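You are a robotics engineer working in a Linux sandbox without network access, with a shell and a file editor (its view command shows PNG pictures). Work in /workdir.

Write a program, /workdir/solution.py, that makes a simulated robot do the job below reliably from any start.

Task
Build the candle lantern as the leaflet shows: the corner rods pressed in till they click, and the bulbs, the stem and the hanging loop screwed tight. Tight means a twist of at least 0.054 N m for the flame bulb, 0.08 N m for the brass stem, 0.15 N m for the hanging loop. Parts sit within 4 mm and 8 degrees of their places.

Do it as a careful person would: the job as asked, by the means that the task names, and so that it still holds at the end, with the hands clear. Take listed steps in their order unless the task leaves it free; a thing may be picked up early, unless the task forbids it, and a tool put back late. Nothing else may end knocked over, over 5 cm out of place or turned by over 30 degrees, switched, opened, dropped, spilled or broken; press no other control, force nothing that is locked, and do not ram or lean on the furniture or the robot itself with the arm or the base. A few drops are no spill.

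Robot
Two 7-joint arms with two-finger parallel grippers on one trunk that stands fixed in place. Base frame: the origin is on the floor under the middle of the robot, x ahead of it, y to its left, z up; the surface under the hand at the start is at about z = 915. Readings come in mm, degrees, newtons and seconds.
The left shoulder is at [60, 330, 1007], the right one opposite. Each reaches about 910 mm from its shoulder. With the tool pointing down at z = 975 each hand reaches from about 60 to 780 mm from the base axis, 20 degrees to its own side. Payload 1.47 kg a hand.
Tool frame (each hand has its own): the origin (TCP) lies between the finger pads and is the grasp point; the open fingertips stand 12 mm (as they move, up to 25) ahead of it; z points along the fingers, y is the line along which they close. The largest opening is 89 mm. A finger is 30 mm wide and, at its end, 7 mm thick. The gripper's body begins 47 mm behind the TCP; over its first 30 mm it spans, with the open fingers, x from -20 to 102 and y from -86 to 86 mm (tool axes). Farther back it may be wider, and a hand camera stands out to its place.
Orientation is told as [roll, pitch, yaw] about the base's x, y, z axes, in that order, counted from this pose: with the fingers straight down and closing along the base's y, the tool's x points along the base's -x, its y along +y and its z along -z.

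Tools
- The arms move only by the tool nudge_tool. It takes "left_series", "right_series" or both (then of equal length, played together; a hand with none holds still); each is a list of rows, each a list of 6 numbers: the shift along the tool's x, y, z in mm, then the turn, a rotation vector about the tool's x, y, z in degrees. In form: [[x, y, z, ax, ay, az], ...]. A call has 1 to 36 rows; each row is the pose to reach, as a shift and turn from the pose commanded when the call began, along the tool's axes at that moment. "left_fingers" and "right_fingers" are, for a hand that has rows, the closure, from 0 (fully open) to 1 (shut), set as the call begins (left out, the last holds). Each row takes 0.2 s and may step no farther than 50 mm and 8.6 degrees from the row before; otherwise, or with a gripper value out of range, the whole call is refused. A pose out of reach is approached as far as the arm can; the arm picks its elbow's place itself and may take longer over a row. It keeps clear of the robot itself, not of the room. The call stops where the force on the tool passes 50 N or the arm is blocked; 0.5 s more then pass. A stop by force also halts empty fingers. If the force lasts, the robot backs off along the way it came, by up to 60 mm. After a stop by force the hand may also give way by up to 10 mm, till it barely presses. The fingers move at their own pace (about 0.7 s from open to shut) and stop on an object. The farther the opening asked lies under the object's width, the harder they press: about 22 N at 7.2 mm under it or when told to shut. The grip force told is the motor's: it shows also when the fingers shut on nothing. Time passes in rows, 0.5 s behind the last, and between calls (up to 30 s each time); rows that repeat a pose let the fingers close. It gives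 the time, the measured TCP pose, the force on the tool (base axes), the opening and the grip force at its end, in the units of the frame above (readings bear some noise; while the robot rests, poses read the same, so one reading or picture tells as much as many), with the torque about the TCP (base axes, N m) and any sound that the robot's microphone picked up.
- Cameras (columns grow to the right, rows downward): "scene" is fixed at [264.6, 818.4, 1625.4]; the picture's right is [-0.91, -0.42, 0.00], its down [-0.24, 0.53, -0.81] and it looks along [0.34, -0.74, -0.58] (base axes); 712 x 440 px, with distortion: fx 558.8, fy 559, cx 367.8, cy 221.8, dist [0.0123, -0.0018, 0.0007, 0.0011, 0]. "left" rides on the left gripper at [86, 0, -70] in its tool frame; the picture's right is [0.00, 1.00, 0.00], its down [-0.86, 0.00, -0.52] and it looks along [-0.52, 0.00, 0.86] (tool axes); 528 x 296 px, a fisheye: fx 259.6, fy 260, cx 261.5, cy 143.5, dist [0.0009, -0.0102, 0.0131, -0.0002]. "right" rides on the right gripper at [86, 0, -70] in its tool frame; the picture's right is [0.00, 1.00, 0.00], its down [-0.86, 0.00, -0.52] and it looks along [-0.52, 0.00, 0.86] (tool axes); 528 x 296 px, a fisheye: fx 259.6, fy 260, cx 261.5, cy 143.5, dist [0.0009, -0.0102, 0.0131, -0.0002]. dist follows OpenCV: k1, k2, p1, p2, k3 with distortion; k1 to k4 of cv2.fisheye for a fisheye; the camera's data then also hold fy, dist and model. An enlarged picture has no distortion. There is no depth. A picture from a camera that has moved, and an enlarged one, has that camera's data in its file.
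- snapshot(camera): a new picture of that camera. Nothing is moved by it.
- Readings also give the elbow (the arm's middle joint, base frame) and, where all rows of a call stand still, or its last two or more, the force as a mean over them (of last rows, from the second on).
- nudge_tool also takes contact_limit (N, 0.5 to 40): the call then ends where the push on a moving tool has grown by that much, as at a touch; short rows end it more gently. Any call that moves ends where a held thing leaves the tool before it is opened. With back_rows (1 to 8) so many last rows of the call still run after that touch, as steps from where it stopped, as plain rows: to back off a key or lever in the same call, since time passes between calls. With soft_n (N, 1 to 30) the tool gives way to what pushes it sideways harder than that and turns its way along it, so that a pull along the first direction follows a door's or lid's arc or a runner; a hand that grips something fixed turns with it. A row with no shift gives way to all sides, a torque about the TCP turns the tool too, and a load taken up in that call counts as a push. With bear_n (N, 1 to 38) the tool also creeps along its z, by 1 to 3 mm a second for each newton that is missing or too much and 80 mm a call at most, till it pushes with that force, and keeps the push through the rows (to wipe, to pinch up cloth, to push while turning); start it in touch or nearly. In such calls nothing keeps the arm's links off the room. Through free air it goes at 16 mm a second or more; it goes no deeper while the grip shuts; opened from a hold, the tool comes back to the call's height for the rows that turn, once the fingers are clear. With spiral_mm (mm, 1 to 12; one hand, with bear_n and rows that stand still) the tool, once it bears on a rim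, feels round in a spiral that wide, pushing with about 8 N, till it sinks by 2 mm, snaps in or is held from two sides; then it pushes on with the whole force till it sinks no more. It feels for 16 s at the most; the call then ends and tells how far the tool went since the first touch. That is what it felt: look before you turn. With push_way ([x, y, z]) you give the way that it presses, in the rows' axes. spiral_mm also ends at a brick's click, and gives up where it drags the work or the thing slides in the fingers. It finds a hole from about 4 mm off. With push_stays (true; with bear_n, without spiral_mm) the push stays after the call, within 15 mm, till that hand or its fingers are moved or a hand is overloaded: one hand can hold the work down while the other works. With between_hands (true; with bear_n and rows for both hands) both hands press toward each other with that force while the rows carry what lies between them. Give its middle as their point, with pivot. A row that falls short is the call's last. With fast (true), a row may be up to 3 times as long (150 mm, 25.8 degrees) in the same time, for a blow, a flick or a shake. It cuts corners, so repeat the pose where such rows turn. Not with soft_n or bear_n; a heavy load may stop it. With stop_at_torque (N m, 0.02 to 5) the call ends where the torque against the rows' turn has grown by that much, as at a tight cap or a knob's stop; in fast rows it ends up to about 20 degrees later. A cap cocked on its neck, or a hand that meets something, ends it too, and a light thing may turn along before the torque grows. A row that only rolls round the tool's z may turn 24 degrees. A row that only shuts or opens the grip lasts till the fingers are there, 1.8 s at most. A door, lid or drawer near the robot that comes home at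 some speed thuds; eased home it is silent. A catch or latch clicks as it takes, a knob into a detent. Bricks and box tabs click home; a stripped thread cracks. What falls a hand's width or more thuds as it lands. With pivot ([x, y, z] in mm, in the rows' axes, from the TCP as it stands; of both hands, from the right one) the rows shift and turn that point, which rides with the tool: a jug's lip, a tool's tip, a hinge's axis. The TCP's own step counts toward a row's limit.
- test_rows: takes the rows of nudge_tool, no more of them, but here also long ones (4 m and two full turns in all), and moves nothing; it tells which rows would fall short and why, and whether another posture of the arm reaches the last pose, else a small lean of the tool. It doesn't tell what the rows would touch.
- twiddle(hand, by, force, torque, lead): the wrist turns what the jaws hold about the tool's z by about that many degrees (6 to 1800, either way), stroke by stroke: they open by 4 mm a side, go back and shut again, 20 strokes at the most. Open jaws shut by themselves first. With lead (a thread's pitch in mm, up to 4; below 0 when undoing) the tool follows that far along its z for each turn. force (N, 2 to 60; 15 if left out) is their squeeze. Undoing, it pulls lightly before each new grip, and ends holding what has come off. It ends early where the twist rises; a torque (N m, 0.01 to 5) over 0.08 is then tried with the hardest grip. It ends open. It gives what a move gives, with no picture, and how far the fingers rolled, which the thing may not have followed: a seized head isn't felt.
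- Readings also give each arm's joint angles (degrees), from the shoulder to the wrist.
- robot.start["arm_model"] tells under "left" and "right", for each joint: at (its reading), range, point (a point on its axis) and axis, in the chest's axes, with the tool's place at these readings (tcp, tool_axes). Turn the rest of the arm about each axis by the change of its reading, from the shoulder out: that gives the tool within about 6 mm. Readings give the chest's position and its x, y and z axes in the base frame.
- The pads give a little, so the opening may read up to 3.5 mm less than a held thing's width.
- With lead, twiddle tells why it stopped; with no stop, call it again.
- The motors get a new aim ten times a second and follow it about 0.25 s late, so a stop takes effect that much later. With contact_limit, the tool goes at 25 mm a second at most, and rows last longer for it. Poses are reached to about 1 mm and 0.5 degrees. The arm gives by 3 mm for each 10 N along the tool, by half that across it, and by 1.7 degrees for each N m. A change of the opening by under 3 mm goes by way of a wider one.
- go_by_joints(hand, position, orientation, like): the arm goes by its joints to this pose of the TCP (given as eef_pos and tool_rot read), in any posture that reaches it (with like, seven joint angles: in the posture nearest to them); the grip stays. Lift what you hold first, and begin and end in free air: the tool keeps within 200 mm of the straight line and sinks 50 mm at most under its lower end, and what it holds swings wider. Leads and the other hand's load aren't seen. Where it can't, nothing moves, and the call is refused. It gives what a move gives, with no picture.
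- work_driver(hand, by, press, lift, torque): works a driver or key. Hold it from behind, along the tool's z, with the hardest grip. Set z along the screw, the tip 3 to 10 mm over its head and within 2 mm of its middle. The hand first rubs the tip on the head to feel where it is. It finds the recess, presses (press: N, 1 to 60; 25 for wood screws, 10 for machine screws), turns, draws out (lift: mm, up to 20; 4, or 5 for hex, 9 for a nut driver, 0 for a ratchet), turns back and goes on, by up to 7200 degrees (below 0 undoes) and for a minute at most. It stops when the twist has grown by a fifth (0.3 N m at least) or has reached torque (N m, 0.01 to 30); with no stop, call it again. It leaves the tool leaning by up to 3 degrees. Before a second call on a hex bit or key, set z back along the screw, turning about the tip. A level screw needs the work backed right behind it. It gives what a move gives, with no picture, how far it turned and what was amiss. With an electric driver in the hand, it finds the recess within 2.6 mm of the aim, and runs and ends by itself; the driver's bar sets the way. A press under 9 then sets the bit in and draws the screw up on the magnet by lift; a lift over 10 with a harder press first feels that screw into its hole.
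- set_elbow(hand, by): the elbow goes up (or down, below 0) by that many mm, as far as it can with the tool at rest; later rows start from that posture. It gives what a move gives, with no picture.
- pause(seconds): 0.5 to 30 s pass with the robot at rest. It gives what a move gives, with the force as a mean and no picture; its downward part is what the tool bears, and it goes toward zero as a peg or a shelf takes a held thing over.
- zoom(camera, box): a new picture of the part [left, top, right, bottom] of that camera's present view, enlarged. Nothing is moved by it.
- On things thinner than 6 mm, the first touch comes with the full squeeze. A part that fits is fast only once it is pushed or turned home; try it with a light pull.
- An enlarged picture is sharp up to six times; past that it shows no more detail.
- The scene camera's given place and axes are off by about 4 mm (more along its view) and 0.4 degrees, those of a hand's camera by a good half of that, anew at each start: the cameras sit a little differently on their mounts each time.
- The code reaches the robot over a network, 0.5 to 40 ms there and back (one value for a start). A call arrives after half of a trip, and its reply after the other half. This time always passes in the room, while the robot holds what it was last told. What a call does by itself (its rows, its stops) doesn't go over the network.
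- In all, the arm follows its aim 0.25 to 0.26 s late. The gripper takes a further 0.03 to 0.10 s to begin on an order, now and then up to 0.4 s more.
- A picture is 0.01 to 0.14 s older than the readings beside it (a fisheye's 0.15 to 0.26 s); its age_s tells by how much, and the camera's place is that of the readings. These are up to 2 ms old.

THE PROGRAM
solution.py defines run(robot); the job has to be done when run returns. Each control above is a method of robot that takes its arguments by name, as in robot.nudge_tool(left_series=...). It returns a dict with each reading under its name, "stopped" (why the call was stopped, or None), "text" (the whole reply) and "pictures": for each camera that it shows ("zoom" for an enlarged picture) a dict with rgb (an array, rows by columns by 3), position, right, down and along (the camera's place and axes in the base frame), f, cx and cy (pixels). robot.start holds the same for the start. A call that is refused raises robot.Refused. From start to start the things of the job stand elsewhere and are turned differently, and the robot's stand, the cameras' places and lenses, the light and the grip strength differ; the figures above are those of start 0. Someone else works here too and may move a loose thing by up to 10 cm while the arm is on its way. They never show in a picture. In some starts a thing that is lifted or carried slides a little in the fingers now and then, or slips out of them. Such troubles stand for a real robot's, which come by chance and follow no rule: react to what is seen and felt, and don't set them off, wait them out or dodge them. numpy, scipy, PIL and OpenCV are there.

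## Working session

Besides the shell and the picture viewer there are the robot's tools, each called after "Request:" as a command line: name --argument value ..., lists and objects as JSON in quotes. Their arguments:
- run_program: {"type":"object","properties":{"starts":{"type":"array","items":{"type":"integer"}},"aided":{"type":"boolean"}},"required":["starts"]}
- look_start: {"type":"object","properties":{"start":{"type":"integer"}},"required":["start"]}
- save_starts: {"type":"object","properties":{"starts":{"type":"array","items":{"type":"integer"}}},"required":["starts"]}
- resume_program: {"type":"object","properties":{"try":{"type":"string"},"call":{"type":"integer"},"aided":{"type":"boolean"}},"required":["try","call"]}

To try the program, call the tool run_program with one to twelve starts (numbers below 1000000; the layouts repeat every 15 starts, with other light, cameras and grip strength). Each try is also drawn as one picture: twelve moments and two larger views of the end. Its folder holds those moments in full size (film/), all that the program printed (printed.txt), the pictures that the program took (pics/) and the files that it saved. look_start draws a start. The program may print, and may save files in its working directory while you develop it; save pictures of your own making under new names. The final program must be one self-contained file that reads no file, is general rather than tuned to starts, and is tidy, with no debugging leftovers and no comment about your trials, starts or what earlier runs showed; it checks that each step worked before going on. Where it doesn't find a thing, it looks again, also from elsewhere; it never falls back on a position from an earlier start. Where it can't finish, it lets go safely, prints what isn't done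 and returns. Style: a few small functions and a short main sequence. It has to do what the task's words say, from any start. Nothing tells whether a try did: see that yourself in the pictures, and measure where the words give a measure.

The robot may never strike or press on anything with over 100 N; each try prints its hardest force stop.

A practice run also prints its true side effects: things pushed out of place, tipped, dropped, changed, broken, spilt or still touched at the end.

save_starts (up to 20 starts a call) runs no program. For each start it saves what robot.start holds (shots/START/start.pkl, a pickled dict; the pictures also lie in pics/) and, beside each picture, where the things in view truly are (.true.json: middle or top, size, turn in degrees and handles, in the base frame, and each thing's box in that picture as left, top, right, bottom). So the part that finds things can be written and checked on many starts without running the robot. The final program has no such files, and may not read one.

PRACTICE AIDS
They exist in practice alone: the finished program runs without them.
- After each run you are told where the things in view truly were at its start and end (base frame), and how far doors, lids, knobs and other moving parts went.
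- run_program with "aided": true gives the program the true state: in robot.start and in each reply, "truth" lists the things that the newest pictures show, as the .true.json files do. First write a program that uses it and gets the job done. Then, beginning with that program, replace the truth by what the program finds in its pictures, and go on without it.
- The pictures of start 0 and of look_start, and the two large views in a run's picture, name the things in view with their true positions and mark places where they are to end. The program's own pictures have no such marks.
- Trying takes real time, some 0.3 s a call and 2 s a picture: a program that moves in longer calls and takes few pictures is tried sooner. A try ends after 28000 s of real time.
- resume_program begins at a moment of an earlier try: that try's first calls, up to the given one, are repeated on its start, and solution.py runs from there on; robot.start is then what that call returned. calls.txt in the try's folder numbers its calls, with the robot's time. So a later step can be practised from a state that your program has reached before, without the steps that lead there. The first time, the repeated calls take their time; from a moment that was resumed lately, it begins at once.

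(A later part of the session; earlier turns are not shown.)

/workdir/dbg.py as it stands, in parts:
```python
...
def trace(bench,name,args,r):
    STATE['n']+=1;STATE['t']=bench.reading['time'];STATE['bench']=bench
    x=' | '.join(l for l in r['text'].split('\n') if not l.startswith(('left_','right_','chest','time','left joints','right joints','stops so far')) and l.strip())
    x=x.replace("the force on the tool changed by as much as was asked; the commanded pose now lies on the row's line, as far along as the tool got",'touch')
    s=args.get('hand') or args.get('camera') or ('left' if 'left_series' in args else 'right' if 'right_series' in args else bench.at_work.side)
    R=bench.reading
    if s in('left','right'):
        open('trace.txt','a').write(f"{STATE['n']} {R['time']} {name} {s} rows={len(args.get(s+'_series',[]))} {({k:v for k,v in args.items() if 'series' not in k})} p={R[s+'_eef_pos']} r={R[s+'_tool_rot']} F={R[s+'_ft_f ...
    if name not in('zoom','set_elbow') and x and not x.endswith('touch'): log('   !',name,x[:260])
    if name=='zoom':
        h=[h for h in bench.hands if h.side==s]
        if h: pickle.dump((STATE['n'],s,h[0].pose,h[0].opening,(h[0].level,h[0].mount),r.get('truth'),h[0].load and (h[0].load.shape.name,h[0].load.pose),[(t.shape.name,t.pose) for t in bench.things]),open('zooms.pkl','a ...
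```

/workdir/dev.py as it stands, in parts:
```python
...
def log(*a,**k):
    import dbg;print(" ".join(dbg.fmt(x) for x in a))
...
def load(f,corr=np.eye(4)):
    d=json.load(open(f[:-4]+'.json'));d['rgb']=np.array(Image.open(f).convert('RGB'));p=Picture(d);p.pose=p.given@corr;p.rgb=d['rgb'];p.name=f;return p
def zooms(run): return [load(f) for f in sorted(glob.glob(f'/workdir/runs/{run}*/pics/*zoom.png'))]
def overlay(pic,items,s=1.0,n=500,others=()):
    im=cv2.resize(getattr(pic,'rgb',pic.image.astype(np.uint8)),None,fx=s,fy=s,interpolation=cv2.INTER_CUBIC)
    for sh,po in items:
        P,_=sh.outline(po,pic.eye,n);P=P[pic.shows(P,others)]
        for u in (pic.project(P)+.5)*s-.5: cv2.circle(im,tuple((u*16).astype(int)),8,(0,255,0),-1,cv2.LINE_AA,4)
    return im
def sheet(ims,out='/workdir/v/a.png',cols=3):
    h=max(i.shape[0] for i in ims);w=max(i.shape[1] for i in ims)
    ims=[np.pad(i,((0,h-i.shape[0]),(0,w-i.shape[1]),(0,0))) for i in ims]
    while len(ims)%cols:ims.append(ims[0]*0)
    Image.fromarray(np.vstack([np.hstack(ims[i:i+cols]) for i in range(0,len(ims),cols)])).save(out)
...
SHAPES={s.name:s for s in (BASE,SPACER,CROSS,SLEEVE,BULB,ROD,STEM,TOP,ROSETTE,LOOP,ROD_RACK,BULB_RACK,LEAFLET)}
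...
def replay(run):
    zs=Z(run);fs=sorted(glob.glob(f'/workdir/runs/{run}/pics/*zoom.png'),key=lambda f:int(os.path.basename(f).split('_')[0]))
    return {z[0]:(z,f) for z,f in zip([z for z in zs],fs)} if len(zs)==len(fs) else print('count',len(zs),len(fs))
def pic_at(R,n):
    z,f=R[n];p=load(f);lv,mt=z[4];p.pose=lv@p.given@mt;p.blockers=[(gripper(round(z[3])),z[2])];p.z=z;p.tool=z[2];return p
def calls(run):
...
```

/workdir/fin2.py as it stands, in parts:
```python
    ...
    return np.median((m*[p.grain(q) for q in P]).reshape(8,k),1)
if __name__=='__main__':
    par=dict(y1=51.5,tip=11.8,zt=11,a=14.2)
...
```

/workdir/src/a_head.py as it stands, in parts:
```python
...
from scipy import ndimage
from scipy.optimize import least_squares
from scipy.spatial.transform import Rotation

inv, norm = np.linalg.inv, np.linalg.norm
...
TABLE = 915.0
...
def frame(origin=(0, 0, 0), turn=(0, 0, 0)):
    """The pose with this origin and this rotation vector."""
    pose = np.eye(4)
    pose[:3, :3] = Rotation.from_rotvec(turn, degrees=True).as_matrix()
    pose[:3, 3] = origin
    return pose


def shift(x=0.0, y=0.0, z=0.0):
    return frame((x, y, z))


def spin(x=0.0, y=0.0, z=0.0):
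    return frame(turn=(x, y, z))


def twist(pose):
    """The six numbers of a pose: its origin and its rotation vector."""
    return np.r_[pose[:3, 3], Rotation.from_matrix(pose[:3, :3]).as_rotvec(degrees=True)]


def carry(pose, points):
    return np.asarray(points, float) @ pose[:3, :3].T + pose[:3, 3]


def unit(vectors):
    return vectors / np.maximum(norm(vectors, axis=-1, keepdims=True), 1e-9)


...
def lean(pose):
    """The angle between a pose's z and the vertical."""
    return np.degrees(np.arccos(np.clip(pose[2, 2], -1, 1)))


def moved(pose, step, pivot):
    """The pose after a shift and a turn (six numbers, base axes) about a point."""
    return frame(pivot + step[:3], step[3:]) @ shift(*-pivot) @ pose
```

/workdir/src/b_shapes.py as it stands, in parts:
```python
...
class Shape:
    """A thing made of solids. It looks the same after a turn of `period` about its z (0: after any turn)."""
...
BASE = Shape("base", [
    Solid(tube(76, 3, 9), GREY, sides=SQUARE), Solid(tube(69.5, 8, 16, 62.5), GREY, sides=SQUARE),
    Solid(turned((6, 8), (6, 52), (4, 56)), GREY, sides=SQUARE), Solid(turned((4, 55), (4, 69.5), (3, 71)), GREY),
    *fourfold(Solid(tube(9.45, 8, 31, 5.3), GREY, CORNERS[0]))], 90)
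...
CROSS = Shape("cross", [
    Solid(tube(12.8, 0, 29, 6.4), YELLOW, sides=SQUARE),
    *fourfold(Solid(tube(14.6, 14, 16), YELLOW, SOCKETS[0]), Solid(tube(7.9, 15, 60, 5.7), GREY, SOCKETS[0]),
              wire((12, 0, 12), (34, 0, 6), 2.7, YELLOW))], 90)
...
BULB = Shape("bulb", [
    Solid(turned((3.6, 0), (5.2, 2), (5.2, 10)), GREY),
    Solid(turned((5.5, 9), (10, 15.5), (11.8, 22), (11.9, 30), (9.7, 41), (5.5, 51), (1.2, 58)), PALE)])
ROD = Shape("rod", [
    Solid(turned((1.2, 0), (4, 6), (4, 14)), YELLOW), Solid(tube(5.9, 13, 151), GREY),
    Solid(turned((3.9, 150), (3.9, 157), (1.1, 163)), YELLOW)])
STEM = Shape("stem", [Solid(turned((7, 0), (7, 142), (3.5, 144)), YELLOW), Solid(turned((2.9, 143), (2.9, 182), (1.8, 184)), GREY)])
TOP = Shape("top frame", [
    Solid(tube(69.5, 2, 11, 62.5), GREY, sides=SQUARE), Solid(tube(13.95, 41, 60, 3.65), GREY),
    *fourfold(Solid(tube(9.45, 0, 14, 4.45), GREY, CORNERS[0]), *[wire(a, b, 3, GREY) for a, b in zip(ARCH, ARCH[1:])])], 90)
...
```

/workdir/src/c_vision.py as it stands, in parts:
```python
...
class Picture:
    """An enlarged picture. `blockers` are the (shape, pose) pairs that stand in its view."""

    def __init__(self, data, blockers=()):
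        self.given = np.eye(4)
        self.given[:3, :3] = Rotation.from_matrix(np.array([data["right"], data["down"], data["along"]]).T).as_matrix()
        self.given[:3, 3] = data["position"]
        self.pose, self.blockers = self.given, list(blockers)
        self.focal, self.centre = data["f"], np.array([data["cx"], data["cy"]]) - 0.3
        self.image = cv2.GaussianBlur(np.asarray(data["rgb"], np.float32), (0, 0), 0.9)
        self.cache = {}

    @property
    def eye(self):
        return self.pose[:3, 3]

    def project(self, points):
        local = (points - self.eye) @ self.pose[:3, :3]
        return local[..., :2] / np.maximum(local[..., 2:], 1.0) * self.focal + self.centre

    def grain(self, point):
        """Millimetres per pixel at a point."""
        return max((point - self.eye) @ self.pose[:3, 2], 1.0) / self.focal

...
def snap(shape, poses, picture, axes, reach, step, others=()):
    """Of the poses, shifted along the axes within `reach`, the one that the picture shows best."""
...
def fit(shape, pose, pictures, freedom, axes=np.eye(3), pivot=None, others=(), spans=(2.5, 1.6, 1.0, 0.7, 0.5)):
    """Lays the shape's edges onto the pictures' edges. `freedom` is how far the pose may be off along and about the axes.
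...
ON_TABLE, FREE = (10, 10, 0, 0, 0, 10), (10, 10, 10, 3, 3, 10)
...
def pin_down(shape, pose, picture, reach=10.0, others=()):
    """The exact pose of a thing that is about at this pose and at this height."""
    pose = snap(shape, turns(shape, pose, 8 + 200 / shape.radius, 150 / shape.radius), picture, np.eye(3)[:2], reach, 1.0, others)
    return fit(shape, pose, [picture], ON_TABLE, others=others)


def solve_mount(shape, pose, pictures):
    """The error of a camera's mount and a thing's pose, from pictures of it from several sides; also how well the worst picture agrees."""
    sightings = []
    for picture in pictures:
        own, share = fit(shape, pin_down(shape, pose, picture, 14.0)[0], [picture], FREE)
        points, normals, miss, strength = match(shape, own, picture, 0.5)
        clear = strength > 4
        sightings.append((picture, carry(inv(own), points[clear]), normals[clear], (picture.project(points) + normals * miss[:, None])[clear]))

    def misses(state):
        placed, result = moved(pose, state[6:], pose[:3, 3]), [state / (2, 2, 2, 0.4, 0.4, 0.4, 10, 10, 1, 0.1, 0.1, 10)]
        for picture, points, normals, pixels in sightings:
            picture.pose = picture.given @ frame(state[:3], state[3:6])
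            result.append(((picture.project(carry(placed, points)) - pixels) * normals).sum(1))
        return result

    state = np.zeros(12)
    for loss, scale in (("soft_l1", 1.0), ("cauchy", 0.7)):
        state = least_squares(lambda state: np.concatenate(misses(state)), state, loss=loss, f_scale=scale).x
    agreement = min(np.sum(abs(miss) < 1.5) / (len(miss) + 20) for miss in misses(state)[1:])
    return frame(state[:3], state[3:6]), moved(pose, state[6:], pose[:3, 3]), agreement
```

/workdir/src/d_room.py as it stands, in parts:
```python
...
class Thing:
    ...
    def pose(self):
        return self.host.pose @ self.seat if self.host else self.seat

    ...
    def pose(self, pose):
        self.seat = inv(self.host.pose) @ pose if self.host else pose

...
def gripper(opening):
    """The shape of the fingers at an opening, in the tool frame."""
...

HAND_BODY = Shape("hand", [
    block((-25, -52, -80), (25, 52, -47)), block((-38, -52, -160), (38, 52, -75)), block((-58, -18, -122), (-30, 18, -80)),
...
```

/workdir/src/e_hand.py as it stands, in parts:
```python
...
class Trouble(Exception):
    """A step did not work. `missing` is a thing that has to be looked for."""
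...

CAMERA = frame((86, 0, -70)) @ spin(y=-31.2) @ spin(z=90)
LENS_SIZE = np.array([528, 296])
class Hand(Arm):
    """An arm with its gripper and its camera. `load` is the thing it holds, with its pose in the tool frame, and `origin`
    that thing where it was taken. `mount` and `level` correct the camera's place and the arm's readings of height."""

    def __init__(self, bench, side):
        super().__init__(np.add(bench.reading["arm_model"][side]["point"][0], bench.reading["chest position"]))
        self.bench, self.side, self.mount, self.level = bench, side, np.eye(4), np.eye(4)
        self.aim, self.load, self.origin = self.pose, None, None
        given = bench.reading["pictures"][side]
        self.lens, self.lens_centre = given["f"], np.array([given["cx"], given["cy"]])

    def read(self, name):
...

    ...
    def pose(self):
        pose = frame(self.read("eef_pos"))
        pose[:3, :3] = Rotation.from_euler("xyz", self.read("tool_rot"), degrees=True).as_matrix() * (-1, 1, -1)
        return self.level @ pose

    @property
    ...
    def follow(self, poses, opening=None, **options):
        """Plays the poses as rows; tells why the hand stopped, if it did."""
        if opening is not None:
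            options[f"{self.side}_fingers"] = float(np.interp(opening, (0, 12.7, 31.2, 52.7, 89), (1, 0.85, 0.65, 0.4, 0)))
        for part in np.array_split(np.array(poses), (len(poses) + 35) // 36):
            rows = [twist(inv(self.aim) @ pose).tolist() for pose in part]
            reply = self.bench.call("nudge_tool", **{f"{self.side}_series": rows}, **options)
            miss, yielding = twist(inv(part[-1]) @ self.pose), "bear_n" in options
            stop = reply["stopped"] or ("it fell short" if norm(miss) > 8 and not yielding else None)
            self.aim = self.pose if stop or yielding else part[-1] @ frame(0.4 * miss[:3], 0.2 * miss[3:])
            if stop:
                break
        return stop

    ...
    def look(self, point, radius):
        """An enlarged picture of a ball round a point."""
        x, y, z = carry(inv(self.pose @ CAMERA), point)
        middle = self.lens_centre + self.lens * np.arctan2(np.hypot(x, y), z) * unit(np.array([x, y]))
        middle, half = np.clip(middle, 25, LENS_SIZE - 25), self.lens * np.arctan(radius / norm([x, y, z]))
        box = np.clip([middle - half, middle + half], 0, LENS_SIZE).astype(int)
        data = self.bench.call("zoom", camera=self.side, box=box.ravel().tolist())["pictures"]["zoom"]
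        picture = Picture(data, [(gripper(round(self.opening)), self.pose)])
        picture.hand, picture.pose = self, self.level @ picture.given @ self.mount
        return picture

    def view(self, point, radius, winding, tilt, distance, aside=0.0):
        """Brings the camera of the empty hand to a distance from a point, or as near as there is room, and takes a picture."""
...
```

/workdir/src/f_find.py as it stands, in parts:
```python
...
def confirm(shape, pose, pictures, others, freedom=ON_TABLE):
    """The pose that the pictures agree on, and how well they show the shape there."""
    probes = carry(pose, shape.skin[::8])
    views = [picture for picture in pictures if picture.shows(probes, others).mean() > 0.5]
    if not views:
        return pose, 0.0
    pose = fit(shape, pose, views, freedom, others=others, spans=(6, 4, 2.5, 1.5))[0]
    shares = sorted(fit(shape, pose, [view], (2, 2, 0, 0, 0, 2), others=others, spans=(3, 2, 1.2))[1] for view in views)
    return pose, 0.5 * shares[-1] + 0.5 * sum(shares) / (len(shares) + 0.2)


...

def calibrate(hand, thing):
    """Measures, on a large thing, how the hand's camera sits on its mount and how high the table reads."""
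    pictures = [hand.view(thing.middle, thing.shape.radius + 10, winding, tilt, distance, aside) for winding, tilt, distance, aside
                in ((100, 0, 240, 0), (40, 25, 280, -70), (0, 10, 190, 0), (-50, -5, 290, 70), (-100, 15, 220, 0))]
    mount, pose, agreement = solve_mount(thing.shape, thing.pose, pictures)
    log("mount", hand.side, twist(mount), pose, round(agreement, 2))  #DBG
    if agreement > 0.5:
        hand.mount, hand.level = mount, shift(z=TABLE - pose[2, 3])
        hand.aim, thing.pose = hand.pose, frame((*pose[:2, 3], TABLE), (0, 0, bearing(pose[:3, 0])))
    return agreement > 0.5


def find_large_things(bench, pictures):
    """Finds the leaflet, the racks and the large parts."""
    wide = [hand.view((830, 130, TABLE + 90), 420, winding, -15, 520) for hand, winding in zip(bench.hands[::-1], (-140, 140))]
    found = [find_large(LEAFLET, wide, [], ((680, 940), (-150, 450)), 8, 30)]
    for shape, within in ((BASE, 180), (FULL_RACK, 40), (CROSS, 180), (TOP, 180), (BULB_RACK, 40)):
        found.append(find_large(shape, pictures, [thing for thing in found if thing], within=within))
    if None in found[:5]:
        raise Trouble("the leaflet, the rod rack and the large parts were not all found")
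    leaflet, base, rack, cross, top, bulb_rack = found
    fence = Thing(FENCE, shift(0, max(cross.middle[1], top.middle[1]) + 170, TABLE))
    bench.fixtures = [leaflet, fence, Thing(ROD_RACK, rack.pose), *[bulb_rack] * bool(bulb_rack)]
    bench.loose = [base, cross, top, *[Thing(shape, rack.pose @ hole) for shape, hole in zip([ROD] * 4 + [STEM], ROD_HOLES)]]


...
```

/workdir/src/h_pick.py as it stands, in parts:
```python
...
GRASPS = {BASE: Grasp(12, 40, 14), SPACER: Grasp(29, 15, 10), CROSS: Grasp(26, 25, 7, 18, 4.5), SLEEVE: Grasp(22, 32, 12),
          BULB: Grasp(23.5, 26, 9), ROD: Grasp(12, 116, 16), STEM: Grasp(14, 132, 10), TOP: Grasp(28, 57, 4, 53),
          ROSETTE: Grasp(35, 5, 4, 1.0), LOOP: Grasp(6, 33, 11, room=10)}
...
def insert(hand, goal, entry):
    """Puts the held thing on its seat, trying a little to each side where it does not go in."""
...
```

```bash
cd /workdir && cat > /tmp/t.py <<'E'
import sys;sys.path.insert(0,'/workdir')
from dev import *
base,D=pickle.load(open('runs/023_start5/D.pkl','rb'));P=zooms('023_start5')
b0=frame((*base[:2],915),(0,0,-89));c=D[0][3].copy();out=[]
ref=None
for (tag,row,a,b,given,J),p in zip(D,P):
    c=c@frame(row[:3],row[3:])
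    p.pose=given.copy();p.pose[:3,:3]=D[0][4][:3,:3];p.pose[:3,3]=(c@CAMERA)[:3,3];p.blockers=[(gripper(89),c)]
    if ref is None: ref=fit(BASE,pin_down(BASE,b0,p,10)[0],[p],FREE)[0]
    po,s=fit(BASE,ref,[p],(10,10,10,.001,.001,.001))
    true=-(po-ref)[:3,3]
    out.append(np.r_[true,(b-c)[:3,3],given[:3,3]-(c@CAMERA)[:3,3]]);print(tag.ljust(7),'seen',out[-1][:3],'read',out[-1][3:6],'cam',out[-1][6:],round(s,2),J)
out=np.array(out);print(out.std(0));print(np.corrcoef(out.T))
E
python3 /tmp/t.py
```

```text
zero    seen [0.02 0.   0.01] read [0. 0. 0.] cam [-1.32 -0.41 -0.1 ] 0.82 [ 47.8   7.8 -25.5  96.5   3.4  76.5   1.8]
small   seen [-0.1   0.6   0.31] read [-0.03  0.62  0.33] cam [-1.36  0.21  0.23] 0.83 [ 47.8   7.8 -25.5  96.5   3.4  76.5   1.8]
small   seen [-0.3   0.23  0.47] read [-0.46  0.01  0.45] cam [-1.78 -0.3   0.35] 0.82 [ 47.9   7.6 -25.4  96.8   3.3  76.4   2. ]
small   seen [0.2  0.41 0.79] read [0.13 0.36 0.8 ] cam [-1.19  0.05  0.7 ] 0.82 [ 47.9   7.6 -25.4  96.7   3.3  76.4   2. ]
small   seen [-0.    0.51  1.15] read [-0.05  0.45  1.18] cam [-1.38  0.14  1.08] 0.82 [ 47.9   7.6 -25.4  96.7   3.3  76.4   2. ]
small   seen [0.37 0.3  0.88] read [-0.51  0.47  0.75] cam [-1.73  0.26  0.65] 0.82 [ 47.9   7.4 -25.4  97.    3.2  76.3   2.1]
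small   seen [-0.12  0.13  0.66] read [0.01 0.44 0.54] cam [-1.32 -0.08  0.34] 0.83 [ 47.9   7.6 -25.4  96.7   3.3  76.4   2. ]
small   seen [ 0.47 -0.06  0.63] read [ 0.46 -0.02  0.55] cam [-0.96 -0.43  0.45] 0.82 [ 47.9   7.6 -25.4  96.8   3.3  76.4   2. ]
small   seen [0.12 0.2  1.17] read [-0.35  0.27  0.05] cam [-1.67 -0.25  0.05] 0.82 [ 48.    7.4 -25.3  97.1   3.2  76.2   2.2]
small   seen [-0.13 -0.34  0.43] read [-0.52 -0.22  0.63] cam [-2.04 -0.64  0.53] 0.83 [ 48.    6.9 -25.3  97.7   3.   76.1   2.2]
small   seen [-0.58 -0.18  0.24] read [-0.29 -0.18  0.28] cam [-1.61 -0.8   0.08] 0.81 [ 48.    6.9 -25.3  97.7   3.   76.1   2.2]
small   seen [-0.83  0.3  -0.13] read [-0.15  0.29  0.12] cam [-1.27  0.18 -0.08] 0.81 [ 47.8   7.2 -25.4  97.3   3.1  76.2   1.9]
small   seen [-0.7   0.22  0.33] read [-0.64  0.1   0.28] cam [-1.86 -0.21  0.18] 0.83 [ 47.8   7.5 -25.3  97.    3.2  76.2   2. ]
small   seen [-0.4  -0.22  0.55] read [-0.19  0.19  0.7 ] cam [-1.51 -0.02  0.4 ] 0.81 [ 47.7   7.4 -25.4  97.1   3.2  76.2   1.8]
small   seen [-0.55  0.08  0.06] read [-0.25  0.61  0.02] cam [-1.78  0.2  -0.08] 0.81 [ 47.6   7.4 -25.4  97.2   3.2  76.2   1.7]
small   seen [-0.65 -0.09  1.03] read [-0.63 -0.13  1.05] cam [-1.76 -0.34  0.85] 0.83 [ 47.6   7.3 -25.4  97.    3.2  76.3   1.7]
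small   seen [-0.63 -0.09  0.7 ] read [-0.69 -0.08  0.59] cam [-1.81 -0.39  0.39] 0.83 [ 47.6   7.4 -25.4  97.    3.2  76.3   1.7]
small   seen [0.08 0.24 0.94] read [0.14 0.15 0.92] cam [-1.19  0.34  0.72] 0.83 [ 47.5   7.6 -25.4  96.8   3.3  76.4   1.6]
small   seen [0.04 1.09 0.64] read [-0.25  0.84  0.27] cam [-1.57  0.62  0.47] 0.83 [ 47.6   7.3 -25.4  97.    3.2  76.3   1.7]
small   seen [-0.95  0.44  1.15] read [-0.99  0.44  0.91] cam [-2.31  0.13  1.01] 0.83 [ 47.6   7.4 -25.4  97.    3.2  76.3   1.7]
small   seen [-0.07  0.39  0.85] read [0.03 0.51 0.79] cam [-1.19  0.1   0.69] 0.83 [ 47.5   7.6 -25.4  96.8   3.3  76.4   1.5]
small   seen [0.05 0.51 0.23] read [-0.04  0.61  0.2 ] cam [-1.26  0.19 -0.  ] 0.84 [ 47.5   7.5 -25.4  96.8   3.3  76.4   1.5]
small   seen [-0.08  0.82  0.97] read [-0.36  0.57  0.67] cam [-1.69  0.26  0.67] 0.83 [ 47.5   7.3 -25.4  96.9   3.1  76.5   1.6]
small   seen [-0.44  0.2   0.9 ] read [-0.84 -0.07  0.72] cam [-1.76 -0.28  0.62] 0.82 [ 47.6   7.3 -25.3  96.7   3.1  76.6   1.8]
small   seen [-0.42  0.98  0.48] read [-0.81  0.4   0.41] cam [-1.74  0.19  0.21] 0.82 [ 47.6   7.3 -25.3  96.7   3.2  76.6   1.9]
small   seen [0.02 0.23 0.65] read [0.   0.1  0.49] cam [-1.12  0.09  0.49] 0.83 [ 47.6   7.4 -25.3  96.7   3.2  76.6   1.9]
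up      seen [ 0.29 -0.29  0.71] read [-0.16  0.49 -0.11] cam [-1.58  0.18 -0.31] 0.8 [ 47.4   7.5 -25.2  95.3   3.2  77.9   1.8]
down    seen [-1.09  0.65  0.66] read [-0.56  0.38  0.99] cam [-1.88  0.27  0.79] 0.81 [ 47.4   7.4 -25.1  96.6   3.1  76.8   1.8]
up      seen [0.58 0.25 0.69] read [-0.6   0.79  0.39] cam [-1.82  0.27  0.39] 0.81 [ 47.4   7.1 -25.1  95.7   3.   77.8   2. ]
down    seen [-0.64  0.63  1.06] read [-0.7   0.47  0.19] cam [-1.93  0.26 -0.11] 0.82 [ 47.3   7.1 -24.9  97.    3.   76.6   1.9]
up      seen [0.08 0.03 0.91] read [-0.42  0.36  0.59] cam [-1.64 -0.05  0.69] 0.8 [ 47.3   7.  -24.8  95.8   2.9  77.8   2.1]
down    seen [-0.8   0.51  0.86] read [-0.82  0.45  0.19] cam [-1.74  0.04 -0.01] 0.8 [ 47.2   7.1 -24.7  97.    3.   76.6   2.1]
up      seen [-0.73 -0.25  0.18] read [-0.85  0.6   0.39] cam [-2.18  0.38  0.39] 0.8 [ 47.    6.9 -24.7  95.9   2.9  77.8   1.9]
down    seen [-0.74  0.86  1.21] read [-0.56  0.58  0.99] cam [-1.68  0.47  0.99] 0.83 [ 46.9   7.  -24.6  97.    2.9  76.7   1.9]
up      seen [-0.25  0.39  0.4 ] read [-0.73  0.22  1.39] cam [-1.95  0.01  1.39] 0.81 [ 47.    6.7 -24.5  96.    2.8  77.8   2.2]
down    seen [-1.05  0.45  1.02] read [-0.43  0.21  0.59] cam [-1.86  0.09  0.49] 0.81 [ 46.9   6.8 -24.4  97.3   2.8  76.6   2.1]
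up      seen [ 0.07 -0.1   0.35] read [0.21 0.25 0.39] cam [-1.21  0.24  0.29] 0.77 [ 46.7   7.  -24.4  95.8   2.9  77.8   2. ]
down    seen [-0.16 -0.13  1.  ] read [-0.39  0.14 -0.11] cam [-1.81 -0.18 -0.51] 0.82 [ 46.7   7.  -24.3  97.1   2.9  76.5   2. ]
up40    seen [ 0.52 -0.4   0.63] read [-0.37  0.3   0.49] cam [-1.69 -0.11  0.19] 0.79 [ 46.1   7.2 -23.9  90.3   2.9  83.1   2. ]
down40  seen [-0.81  0.24  0.36] read [-0.79  0.04  0.29] cam [-1.71 -0.28 -0.11] 0.82 [ 45.9   6.9 -23.4  97.2   2.7  76.5   2.1]
up40    seen [-0.04 -0.06 -1.02] read [-0.67  0.1  -0.51] cam [-2.09 -0.31 -0.31] 0.77 [ 52.3   7.6 -30.8  90.5   3.8  82.9   1.3]
down40  seen [-0.51  0.84  1.  ] read [-0.29  0.84  0.49] cam [-1.51  0.32  0.29] 0.83 [ 52.1   7.3 -30.1  97.1   3.7  76.6   1.3]
up40    seen [ 0.76  0.5  -0.12] read [0.23 0.6  0.19] cam [-1.29  0.49  0.49] 0.77 [ 51.3   7.6 -29.8  90.2   3.7  83.1   1.3]
down40  seen [-0.17 -0.12  1.18] read [ 0.11 -0.26  0.29] cam [-1.01 -0.48  0.29] 0.81 [ 51.2   7.4 -29.1  96.9   3.6  76.7   1.5]
up40    seen [-0.15 -0.53 -0.04] read [-0.37  0.    0.19] cam [-1.79 -0.21  0.09] 0.73 [ 50.5   7.6 -28.8  90.2   3.6  83.1   1.5]
down40  seen [-0.09  0.47  1.13] read [0.01 0.34 0.59] cam [-1.31  0.02  0.39] 0.83 [ 50.3   7.3 -28.2  97.    3.4  76.7   1.5]
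[0.44 0.38 0.44 0.34 0.28 0.36 0.31 0.31 0.39]
[[ 1.   -0.18 -0.09  0.58  0.14 -0.15  0.46  0.06 -0.03]
 [-0.18  1.    0.28 -0.08  0.61  0.25  0.06  0.63  0.31]
 [-0.09  0.28  1.   -0.04  0.1   0.53  0.08  0.13  0.42]
 [ 0.58 -0.08 -0.04  1.    0.02 -0.07  0.9   0.06 -0.05]
 [ 0.14  0.61  0.1   0.02  1.   -0.   -0.02  0.87  0.08]
 [-0.15  0.25  0.53 -0.07 -0.    1.    0.01  0.14  0.93]
 [ 0.46  0.06  0.08  0.9  -0.02  0.01  1.    0.05 -0.01]
 [ 0.06  0.63  0.13  0.06  0.87  0.14  0.05  1.    0.22]
 [-0.03  0.31  0.42 -0.05  0.08  0.93 -0.01  0.22  1.  ]]
```

```bash
cd /workdir && rm -rf src_020 && cp -r src src_020 && cat > /tmp/t.py <<'E'
import sys;sys.path.insert(0,'/workdir')
from dev import *
R=replay('020_start45');o=[]
for k in sorted(R):
    z,f=R[k];d=json.load(open(f[:-4]+'.json'));G=np.eye(4);G[:3,:3]=np.array([d['right'],d['down'],d['along']]).T
    o.append(np.r_[twist(inv(inv(z[4][0])@z[2]@CAMERA)@G)[3:],d['cx'],d['cy'],d['f']])
o=np.array(o);print(o.mean(0),o.std(0),abs(o).max(0));print(o[20:32])
E
python3 /tmp/t.py; grep -n "slid?\|TROUBLE" runs/020_start{49,50,52}/log.txt | cut -c1-170 | head -60
```

```text
[  0.04  -0.02  -0.01 265.1  242.57 590.42] [  0.05   0.05   0.04  30.31  76.85 253.78] [   0.19    0.11    0.09  433.2   453.9  1597.  ]
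[[  0.02  -0.06   0.02 433.2  259.5  527.9 ]
 [  0.05  -0.04   0.02 259.2  258.1  353.2 ]
 [ -0.02   0.07   0.01  95.1  263.8  547.7 ]
 [  0.07   0.01   0.04 267.5  265.1  430.6 ]
 [  0.05  -0.07  -0.03 269.4  258.2  874.7 ]
 [  0.02   0.05   0.   263.8  267.7  882.  ]
 [ -0.01  -0.04  -0.02 269.4  258.4  317.  ]
 [  0.01  -0.    -0.01 261.6  255.2  267.1 ]
 [  0.04  -0.04  -0.05 255.6  239.   981.2 ]
 [  0.01   0.03  -0.02 265.8   58.   819.4 ]
 [  0.01   0.04  -0.03 265.   241.5  354.9 ]
 [ -0.05  -0.01  -0.03 267.3  255.1  780.4 ]]
runs/020_start49/log.txt:30:115 226s  slid? 0.42 0.7 [0.64 0.41 5.71 0.36 0.65 -0.43]
runs/020_start49/log.txt:171:440 890s TROUBLE the rod did not go into its place
runs/020_start49/log.txt:172:444 896s TROUBLE the rod met something where it was to be put down
runs/020_start49/log.txt:173:447 900s TROUBLE the rod met something where it was to be put down
runs/020_start49/log.txt:174:451 904s TROUBLE the rod met something where it was to be put down
runs/020_start49/log.txt:175:454 908s TROUBLE the rod met something where it was to be put down
runs/020_start49/log.txt:176:457 911s TROUBLE the rod met something where it was to be put down
runs/020_start49/log.txt:177:460 915s TROUBLE the rod met something where it was to be put down
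runs/020_start49/log.txt:178:463 920s TROUBLE the rod met something where it was to be put down
runs/020_start49/log.txt:179:466 923s TROUBLE the rod met something where it was to be put down
runs/020_start49/log.txt:180:470 928s TROUBLE the rod met something where it was to be put down
runs/020_start49/log.txt:181:473 932s TROUBLE the rod met something where it was to be put down
runs/020_start49/log.txt:182:476 936s TROUBLE the rod met something where it was to be put down
runs/020_start50/log.txt:98:249 614s  slid? 0.62 0.86 [-5.11 -0.18 1.36 -0.24 2.98 -0.08]
runs/020_start50/log.txt:180:420 1012s  slid? 0.68 0.67 [-0.59 -0.72 -0.6 0.3 0.52 0.01]
runs/020_start52/log.txt:35:124 253s  slid? 0.24 0.4 [-12.4 1 12.1 0.11 4.98 0.19]
runs/020_start52/log.txt:49:158 320s TROUBLE the spacer fell off the lantern
runs/020_start52/log.txt:51:159 322s TROUBLE no hand can take the spacer to its place
runs/020_start52/log.txt:55:172 347s TROUBLE no hand can take the spacer to its place
runs/020_start52/log.txt:59:185 374s TROUBLE no hand can take the spacer to its place
runs/020_start52/log.txt:93:278 524s TROUBLE the spacer did not go into its place
runs/020_start52/log.txt:128:366 664s TROUBLE the spacer did not go into its place
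```

```bash
cd /workdir && python3 - <<'E'
import re
def sub(f,a,b):
    s=open(f).read();assert a in s,(f,a[:60]);open(f,'w').write(s.replace(a,b,1))
def cut(f,a,b):
    s=open(f).read();i=s.index(a);j=s.index(b,i) if b else len(s);open(f,'w').write(s[:i]+s[j:])
f='src/c_vision.py'
sub(f,'''    """An enlarged picture. `blockers` are the (shape, pose) pairs that stand in its view."""

    def __init__(self, data, blockers=()):
        self.given = np.eye(4)
        self.given[:3, :3] = Rotation.from_matrix(np.array([data["right"], data["down"], data["along"]]).T).as_matrix()
        self.given[:3, 3] = data["position"]
        self.pose, self.blockers = self.given, list(blockers)
''','''    """An enlarged picture, taken from a pose. `blockers` are the (shape, pose) pairs that stand in its view."""

    def __init__(self, data, pose, blockers=()):
        self.pose, self.blockers = pose, list(blockers)
''')
cut(f,'\n\ndef solve_mount',None)
sub('src/a_head.py','from scipy.optimize import least_squares\n','')
f='src/d_room.py'
sub(f,'HAND_BODY = Shape(','''class Fingertips:
    """The straight pieces of the open fingertips' outline, as the hand's own camera sees it (tool frame)."""
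    ONE = np.array([[(15, 52.63, 3), (15, 52.63, 11)], [(15, 47.5, 12), (15, 51.4, 12)],
                    [(10.6, 44.45, 11.14), (-10.6, 44.45, 11.14)], [(-13.64, 44.45, 8), (-13.64, 44.45, -13)]])
    LINES, middle, radius = np.concatenate([ONE, ONE * (1, -1, 1)]), np.zeros(3), 30

    @classmethod
    def outline(cls, pose, _eye, count):
        start, end = carry(pose, cls.LINES).transpose(1, 0, 2)
        return np.concatenate(np.linspace(start, end, count // 8)), np.tile(unit(end - start), (count // 8, 1))


HAND_BODY = Shape(''')
f='src/e_hand.py'
sub(f,'spin(y=-31.2)','spin(y=-31.15)')
sub(f,'''that thing where it was taken. `mount` and `level` correct the camera's place and the arm's readings of height."""''','''that thing where it was taken. `aim` is where the tool has been told to be, which it reaches with some scatter."""''')
sub(f,'self.bench, self.side, self.mount, self.level = bench, side, np.eye(4), np.eye(4)','self.bench, self.side, self.camera = bench, side, CAMERA')
sub(f,'        return self.level @ pose\n','        return pose\n')
sub(f,'''        picture = Picture(data, [(gripper(round(self.opening)), self.pose)])
        picture.hand, picture.pose = self, self.level @ picture.given @ self.mount
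        return picture
''','''        return Picture(data, self.pose @ self.camera, [(gripper(round(self.opening)), self.pose)])
''')
sub(f,'0.2 * miss[3:]','0.6 * miss[3:]')
f='src/f_find.py'
cut(f,'def calibrate','def find_large_things')
sub(f,'def find_large_things','''def calibrate(hand):
    """Measures, on the open fingertips, how the hand's camera sits on its mount."""
    for winding in (None, 60, -60):
        if winding:
            hand.view(hand.shoulder * (0, 0.4, 0) + (450, 0, TABLE), 100, winding, 0, 400)
        tool, picture = hand.pose, hand.look(hand.pose[:3, 3], 70)
        picture.blockers = []
        seen = snap(Fingertips, [tool], picture, tool[:3, :3].T, 7.7, 0.7)
        seen, share = fit(Fingertips, seen, [picture], (3, 3, 3, 0.1, 0.1, 0.1), tool[:3, :3], tool[:3, 3], spans=(1.6, 1, 0.7, 0.5))
        log("mount", hand.side, twist(inv(tool) @ seen), round(share, 2))  #DBG
        if share > 0.8:
            hand.camera = inv(seen) @ picture.pose
            return
    raise Trouble(f"the {hand.side} camera could not be calibrated")


def find_large_things''')
sub('dbg.py','(h[0].level,h[0].mount)','h[0].camera')
s=open('dev.py').read()
s=s.replace("p=Picture(d);p.pose=p.given@corr;","G=np.eye(4);G[:3,:3]=np.array([d['right'],d['down'],d['along']]).T;G[:3,3]=d['position'];p=Picture(d,G@corr);p.given=G;")
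s=s.replace('''    z,f=R[n];p=load(f);lv,mt=z[4];p.pose=lv@p.given@mt;p.blockers=[(gripper(round(z[3])),z[2])];p.z=z;p.tool=z[2];return p''',
'''    z,f=R[n];p=load(f);p.z=z
    if isinstance(z[4],tuple):
        p.tool=inv(z[4][0])@z[2];p.pose=p.tool@old_cam(R,z[1])
    else: p.tool=z[2];p.pose=z[2]@z[4]
    p.blockers=[(gripper(round(z[3])),p.tool)];return p
_C={}
def old_cam(R,side):
    z,f=next(R[k] for k in sorted(R) if R[k][0][1]==side)
    if f not in _C:
        p=load(f,);p.pose=CAMERA
        s=snap(Fingertips,[np.eye(4)],p,np.eye(3),7.7,.7);s,sh=fit(Fingertips,s,[p],(3,3,3,.1,.1,.1),spans=(1.6,1,.7,.5));assert sh>.85
        _C[f]=inv(s)@CAMERA
    return _C[f]''')
open('dev.py','w').write(s)
E
cat > loads.py <<'E'
from dev import *
def cases(runs):
    for run in runs:
        R=replay(run);ks=sorted(R)
        for l in open(f'runs/{run}/log.txt'):
            w=l.split()
            if w[2]=='load':
                c=int(w[0]);name,grip=R[c][0][6];sh=SHAPES[name];n=3 if sh in(ROD,STEM) else 2
                yield run,c,sh,grip,[pic_at(R,k) for k in range(c-n+1,c+1)],l
RUNS=[f'020_start{n}' for n in range(45,53)]
if __name__=='__main__':
    out={}
    for run,c,sh,grip,pics,l in cases(RUNS):
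        tool=pics[0].tool;axes=tool[:3,:3];held=tool@grip;waist=carry(held,(0,0,GRASPS[sh].waist));use=pics if sh in(ROD,STEM) else pics[:1]
        def rel(po): return np.r_[axes.T@(carry(po,(0,0,GRASPS[sh].waist))-waist),axes.T@twist(po@inv(held))[3:]]
        po,s=fit(sh,snap(sh,[held],pics[0],axes.T[::2],4,.5),use,(2,1,2,.7,1,.7),axes,waist)
        out.setdefault(sh.name,[]).append(np.r_[rel(po),s])
        if s<.7 and sh not in(CROSS,TOP): print(run,c,sh.name,rel(po),round(s,2))
    for k,v in out.items(): v=np.array(v);print(k,len(v),np.median(v,0),1.48*np.median(abs(v-np.median(v,0)),0))
E
time python3 loads.py
```

```text
020_start45 255 bulb [ 4.41  0.2   2.86 -0.28  0.39 -0.02] 0.49
020_start45 325 bulb [ 1.04  0.    2.55  0.17  0.61 -0.02] 0.62
spacer 10 [ 0.86  0.01  1.09 -0.05 -0.27  0.    0.97] [1.8  0.07 3.72 0.19 0.18 0.02 0.01]
cross 7 [1.45 0.02 1.74 0.02 0.67 0.1  0.68] [0.64 0.04 2.89 0.07 0.24 0.14 0.03]
sleeve 27 [ 0.66  0.    1.92 -0.    0.04  0.    0.94] [0.85 0.05 1.92 0.2  0.19 0.03 0.02]
bulb 23 [ 0.17  0.01  1.64 -0.28  0.78 -0.    0.83] [1.35 0.06 2.51 0.77 0.25 0.04 0.03]
rod 20 [ 0.96 -0.02  1.96 -0.14  0.06  0.04  0.84] [2.51 0.07 1.89 0.31 0.77 0.1  0.04]
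stem 4 [ 1.37  0.03  1.97 -0.11 -0.14 -0.06  0.84] [0.29 0.06 1.17 0.34 0.56 0.02 0.02]
top frame 3 [ 0.31  0.07  0.93  0.    0.45 -0.13  0.69] [0.24 0.01 0.55 0.1  0.35 0.5  0.  ]
rosette 3 [ 1.29 -0.04 -0.2   0.6   0.51 -0.03  0.86] [0.09 0.03 2.85 0.27 0.1  0.03 0.01]
loop 3 [ 1.41  0.08  0.8  -0.21 -0.81 -0.6   0.82] [0.05 0.02 0.5  0.05 0.07 0.01 0.01]
real	0m10.968s
user	0m10.336s
sys	0m0.735s
```

```bash
cd /workdir && cat > loads2.py <<'E'
from loads import *
def hyps(sh,held,tool,use):
    axes=tool[:3,:3];waist=carry(held,(0,0,GRASPS[sh].waist));out=[]
    along=np.array([held[:3,2],np.cross(axes[:,1],held[:3,2])])
    for slide in (0,-8,8,-16,16,-24):
        st=shift(*(slide*held[:3,2]))@held
        swung=[moved(st,np.r_[0,0,0,a*axes[:,1]],waist) for a in (np.arange(-12,12.1,1.5) if 1 else [0])]
        po=snap(sh,swung,use[0],along,5,1)
        out.append(fit(sh,po,use,(4,.3,4,.7,3,.5),axes,waist))
    out.append(fit(sh,snap(sh,[held],use[0],along,4,.5),use,(2,.3,2,.7,1,.5),axes,waist))
    return out
if __name__=='__main__':
  for run,c,sh,grip,pics,l in cases(RUNS):
    tool=pics[0].tool;axes=tool[:3,:3];held=tool@grip;waist=carry(held,(0,0,GRASPS[sh].waist));use=pics if sh in(ROD,STEM) else pics[:1]
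    def rel(po): return np.r_[(axes.T@(carry(po,(0,0,GRASPS[sh].waist))-waist))[::2],(axes.T@twist(po@inv(held))[3:])[1]]
    H=hyps(sh,held,tool,use);b=max(H,key=lambda h:h[1]);n=H[-1]
    d=norm((b[0]-n[0])[:3,3])
    if d>.7 or n[1]<.7: print(run[-2:],c,sh.name,round(lean(tool@spin(x=180))),'nom',rel(n[0]),round(n[1],2),'best',rel(b[0]),round(b[1],2),'d',(b[0]-n[0])[:3,3])
E
time python3 loads2.py
```

```text
45 113 cross 0 nom [1.19 1.75 0.66] 0.65 best [1.15 1.88 0.69] 0.66 d [-0.    0.03 -0.13]
45 255 bulb 0 nom [4.35 2.87 0.51] 0.49 best [-5.41 11.9  -7.57] 0.7 d [-11.43   7.01  -8.84]
45 325 bulb 12 nom [1.   2.59 0.63] 0.62 best [-0.63  3.94  6.  ] 0.76 d [ 0.26 -0.52 -0.84]
45 396 rod 0 nom [1.45 0.71 0.05] 0.84 best [ 1.62 -0.07 -1.67] 0.86 d [-2.74 -1.88  0.81]
45 418 rod 1 nom [ 3.08  0.05 -0.04] 0.84 best [ 3.07 -0.53 -1.72] 0.89 d [-2.07 -2.7   0.6 ]
45 459 rod 29 nom [ 0.82  1.11 -0.65] 0.8 best [ 3.39 -0.33 -1.34] 0.82 d [0.   0.23 2.5 ]
45 511 top frame 0 nom [0.15 1.31 1.1 ] 0.68 best [0.15 1.31 1.1 ] 0.68 d [0. 0. 0.]
45 532 rosette 1 nom [1.1  1.99 0.41] 0.85 best [1.7  1.4  1.37] 0.88 d [ 0.62 -0.29  0.59]
46 121 cross 0 nom [1.45 1.1  0.51] 0.68 best [1.45 1.1  0.51] 0.68 d [0. 0. 0.]
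46 222 bulb 1 nom [-1.89  4.07  1.45] 0.81 best [-2.61  4.81  3.16] 0.91 d [ 0.12 -0.   -0.71]
46 341 rod 13 nom [-2.76  3.27  0.62] 0.87 best [-0.04  1.03 -1.83] 0.91 d [-1.09 -2.58  2.76]
46 358 rod 12 nom [-0.16  2.49  0.22] 0.82 best [ 0.46  1.47 -1.39] 0.88 d [-1.91 -2.15  1.13]
46 402 top frame 0 nom [0.31 0.93 0.45] 0.69 best [0.29 0.96 0.48] 0.7 d [ 0.01  0.01 -0.02]
46 419 rosette 0 nom [ 1.29 -0.18  0.51] 0.85 best [ 2.14 -1.01  1.72] 0.93 d [ 0.85 -0.43  0.84]
46 435 loop 0 nom [ 1.46 -0.32 -1.04] 0.83 best [-1.6   3.94 -0.51] 0.89 d [-2.74 -0.09 -4.27]
47 119 cross 0 nom [2.05 0.65 0.82] 0.65 best [1.94 1.01 0.72] 0.66 d [-0.06  0.14 -0.37]
47 236 bulb 1 nom [0.87 1.2  0.66] 0.77 best [ 2.34 -0.31 -1.97] 0.8 d [ 0.28 -0.05  1.52]
47 287 bulb 1 nom [1.77 1.1  1.23] 0.83 best [0.59 2.27 3.61] 0.86 d [-0.07  0.08 -1.13]
47 362 rod 20 nom [-1.7   3.02  0.38] 0.83 best [ 2.09  0.38 -1.67] 0.87 d [-1.04 -1.04  3.83]
48 141 cross 1 nom [1.54 4.44 0.49] 0.69 best [1.54 4.43 0.54] 0.7 d [ 0.02 -0.    0.01]
49 211 bulb 0 nom [-1.77  7.01  0.45] 0.78 best [-3.52  8.67  3.04] 0.86 d [-0.5  -0.32 -1.63]
49 287 bulb 12 nom [-0.65 -0.5   0.75] 0.85 best [-2.68  1.56  4.74] 0.86 d [ 0.22 -0.12 -2.35]
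49 352 rod 0 nom [-0.78  6.6   0.79] 0.83 best [-1.93  7.57  1.22] 0.84 d [-0.26 -0.12 -0.96]
49 371 rod 12 nom [-1.07  6.78  1.13] 0.79 best [-2.03  6.55 -0.05] 0.9 d [-2.14 -2.61 -0.03]
49 392 rod 20 nom [-2.27  8.17  1.06] 0.83 best [-6.92 13.83  1.54] 0.9 d [-1.37  0.45 -6.89]
50 89 cross 0 nom [ 1.86 -1.86  0.47] 0.69 best [ 1.86 -1.84  0.5 ] 0.7 d [ 0.01 -0.   -0.01]
50 225 bulb 0 nom [ 1.44 -0.89  0.96] 0.8 best [0.38 0.16 3.27] 0.82 d [-0.03 -0.04 -1.01]
50 249 bulb 12 nom [-2.31  1.61  1.15] 0.82 best [-3.14  2.39  2.78] 0.85 d [ 0.15 -0.01 -0.91]
50 319 rod 8 nom [0.09 4.05 1.6 ] 0.81 best [-1.31 14.86  2.34] 0.93 d [  1.41   0.72 -10.8 ]
50 372 rod 6 nom [ 2.91 -1.92  0.6 ] 0.87 best [ 2.79 -2.48 -0.83] 0.89 d [-2.95  0.91  0.57]
50 420 top frame 0 nom [ 1.78 -2.16  0.2 ] 0.67 best [ 1.77 -2.15  0.21] 0.67 d [ 0. -0. -0.]
50 437 rosette 0 nom [ 2.74 -2.17  0.61] 0.89 best [ 3.29 -2.72  1.63] 0.93 d [ 0.55 -0.32  0.55]
51 134 cross 0 nom [-0.38  3.91  0.72] 0.66 best [-0.38  3.91  0.72] 0.66 d [0. 0. 0.]
51 225 bulb 1 nom [0.21 0.3  0.61] 0.84 best [-1.2   1.78  4.04] 0.86 d [ 0.03 -0.16 -1.42]
51 252 bulb 1 nom [0.11 0.37 1.23] 0.82 best [-1.    1.51  3.85] 0.9 d [ 0.03 -0.12 -1.09]
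51 278 bulb 6 nom [-2.54  4.57  0.96] 0.84 best [-3.58  5.78  4.95] 0.89 d [ 0.49  0.43 -1.01]
real	0m47.975s
user	0m47.288s
sys	0m0.884s
```

```bash
cd /workdir && cat > /tmp/t.py <<'E'
import sys;sys.path.insert(0,'/workdir')
from loads2 import *
def crop(p,pt,r,items,s):
    u=p.project(pt);k=int(r/p.grain(pt));im=overlay(p,items,s*p.grain(pt),900);sc=s*p.grain(pt);c=(u*sc).astype(int);K=int(r*s)
    return np.pad(im,((K,K),(K,K),(0,0)))[max(c[1],0):c[1]+2*K,max(c[0],0):c[0]+2*K]
ims=[]
for run,c,sh,grip,pics,l in cases(['020_start45','020_start47']):
    if (run[-2:],c) in(('45',418),('45',480),('45',255)) or (run[-2:]=='47' and sh is STEM):
        tool=pics[0].tool;held=tool@grip;use=pics if sh in(ROD,STEM) else pics[:1]
        H=hyps(sh,held,tool,use);b=max(H,key=lambda h:h[1]);n=H[-1]
        if sh is BULB: ims+=[crop(pics[0],carry(n[0],(0,0,30)),35,it,5) for it in([],[(sh,n[0])],[(sh,b[0])])]+[pics[0].rgb[::2,::2]]
        else: ims+=[crop(pics[2],carry(n[0],(0,0,8)),14,it,12.5) for it in([],[(sh,n[0])],[(sh,b[0])])]+[overlay(pics[0],[(sh,n[0])],.65)]
        if len(ims)>=16:break
sheet(ims,cols=4)
E
python3 /tmp/t.py
```

```text
(no output)
```

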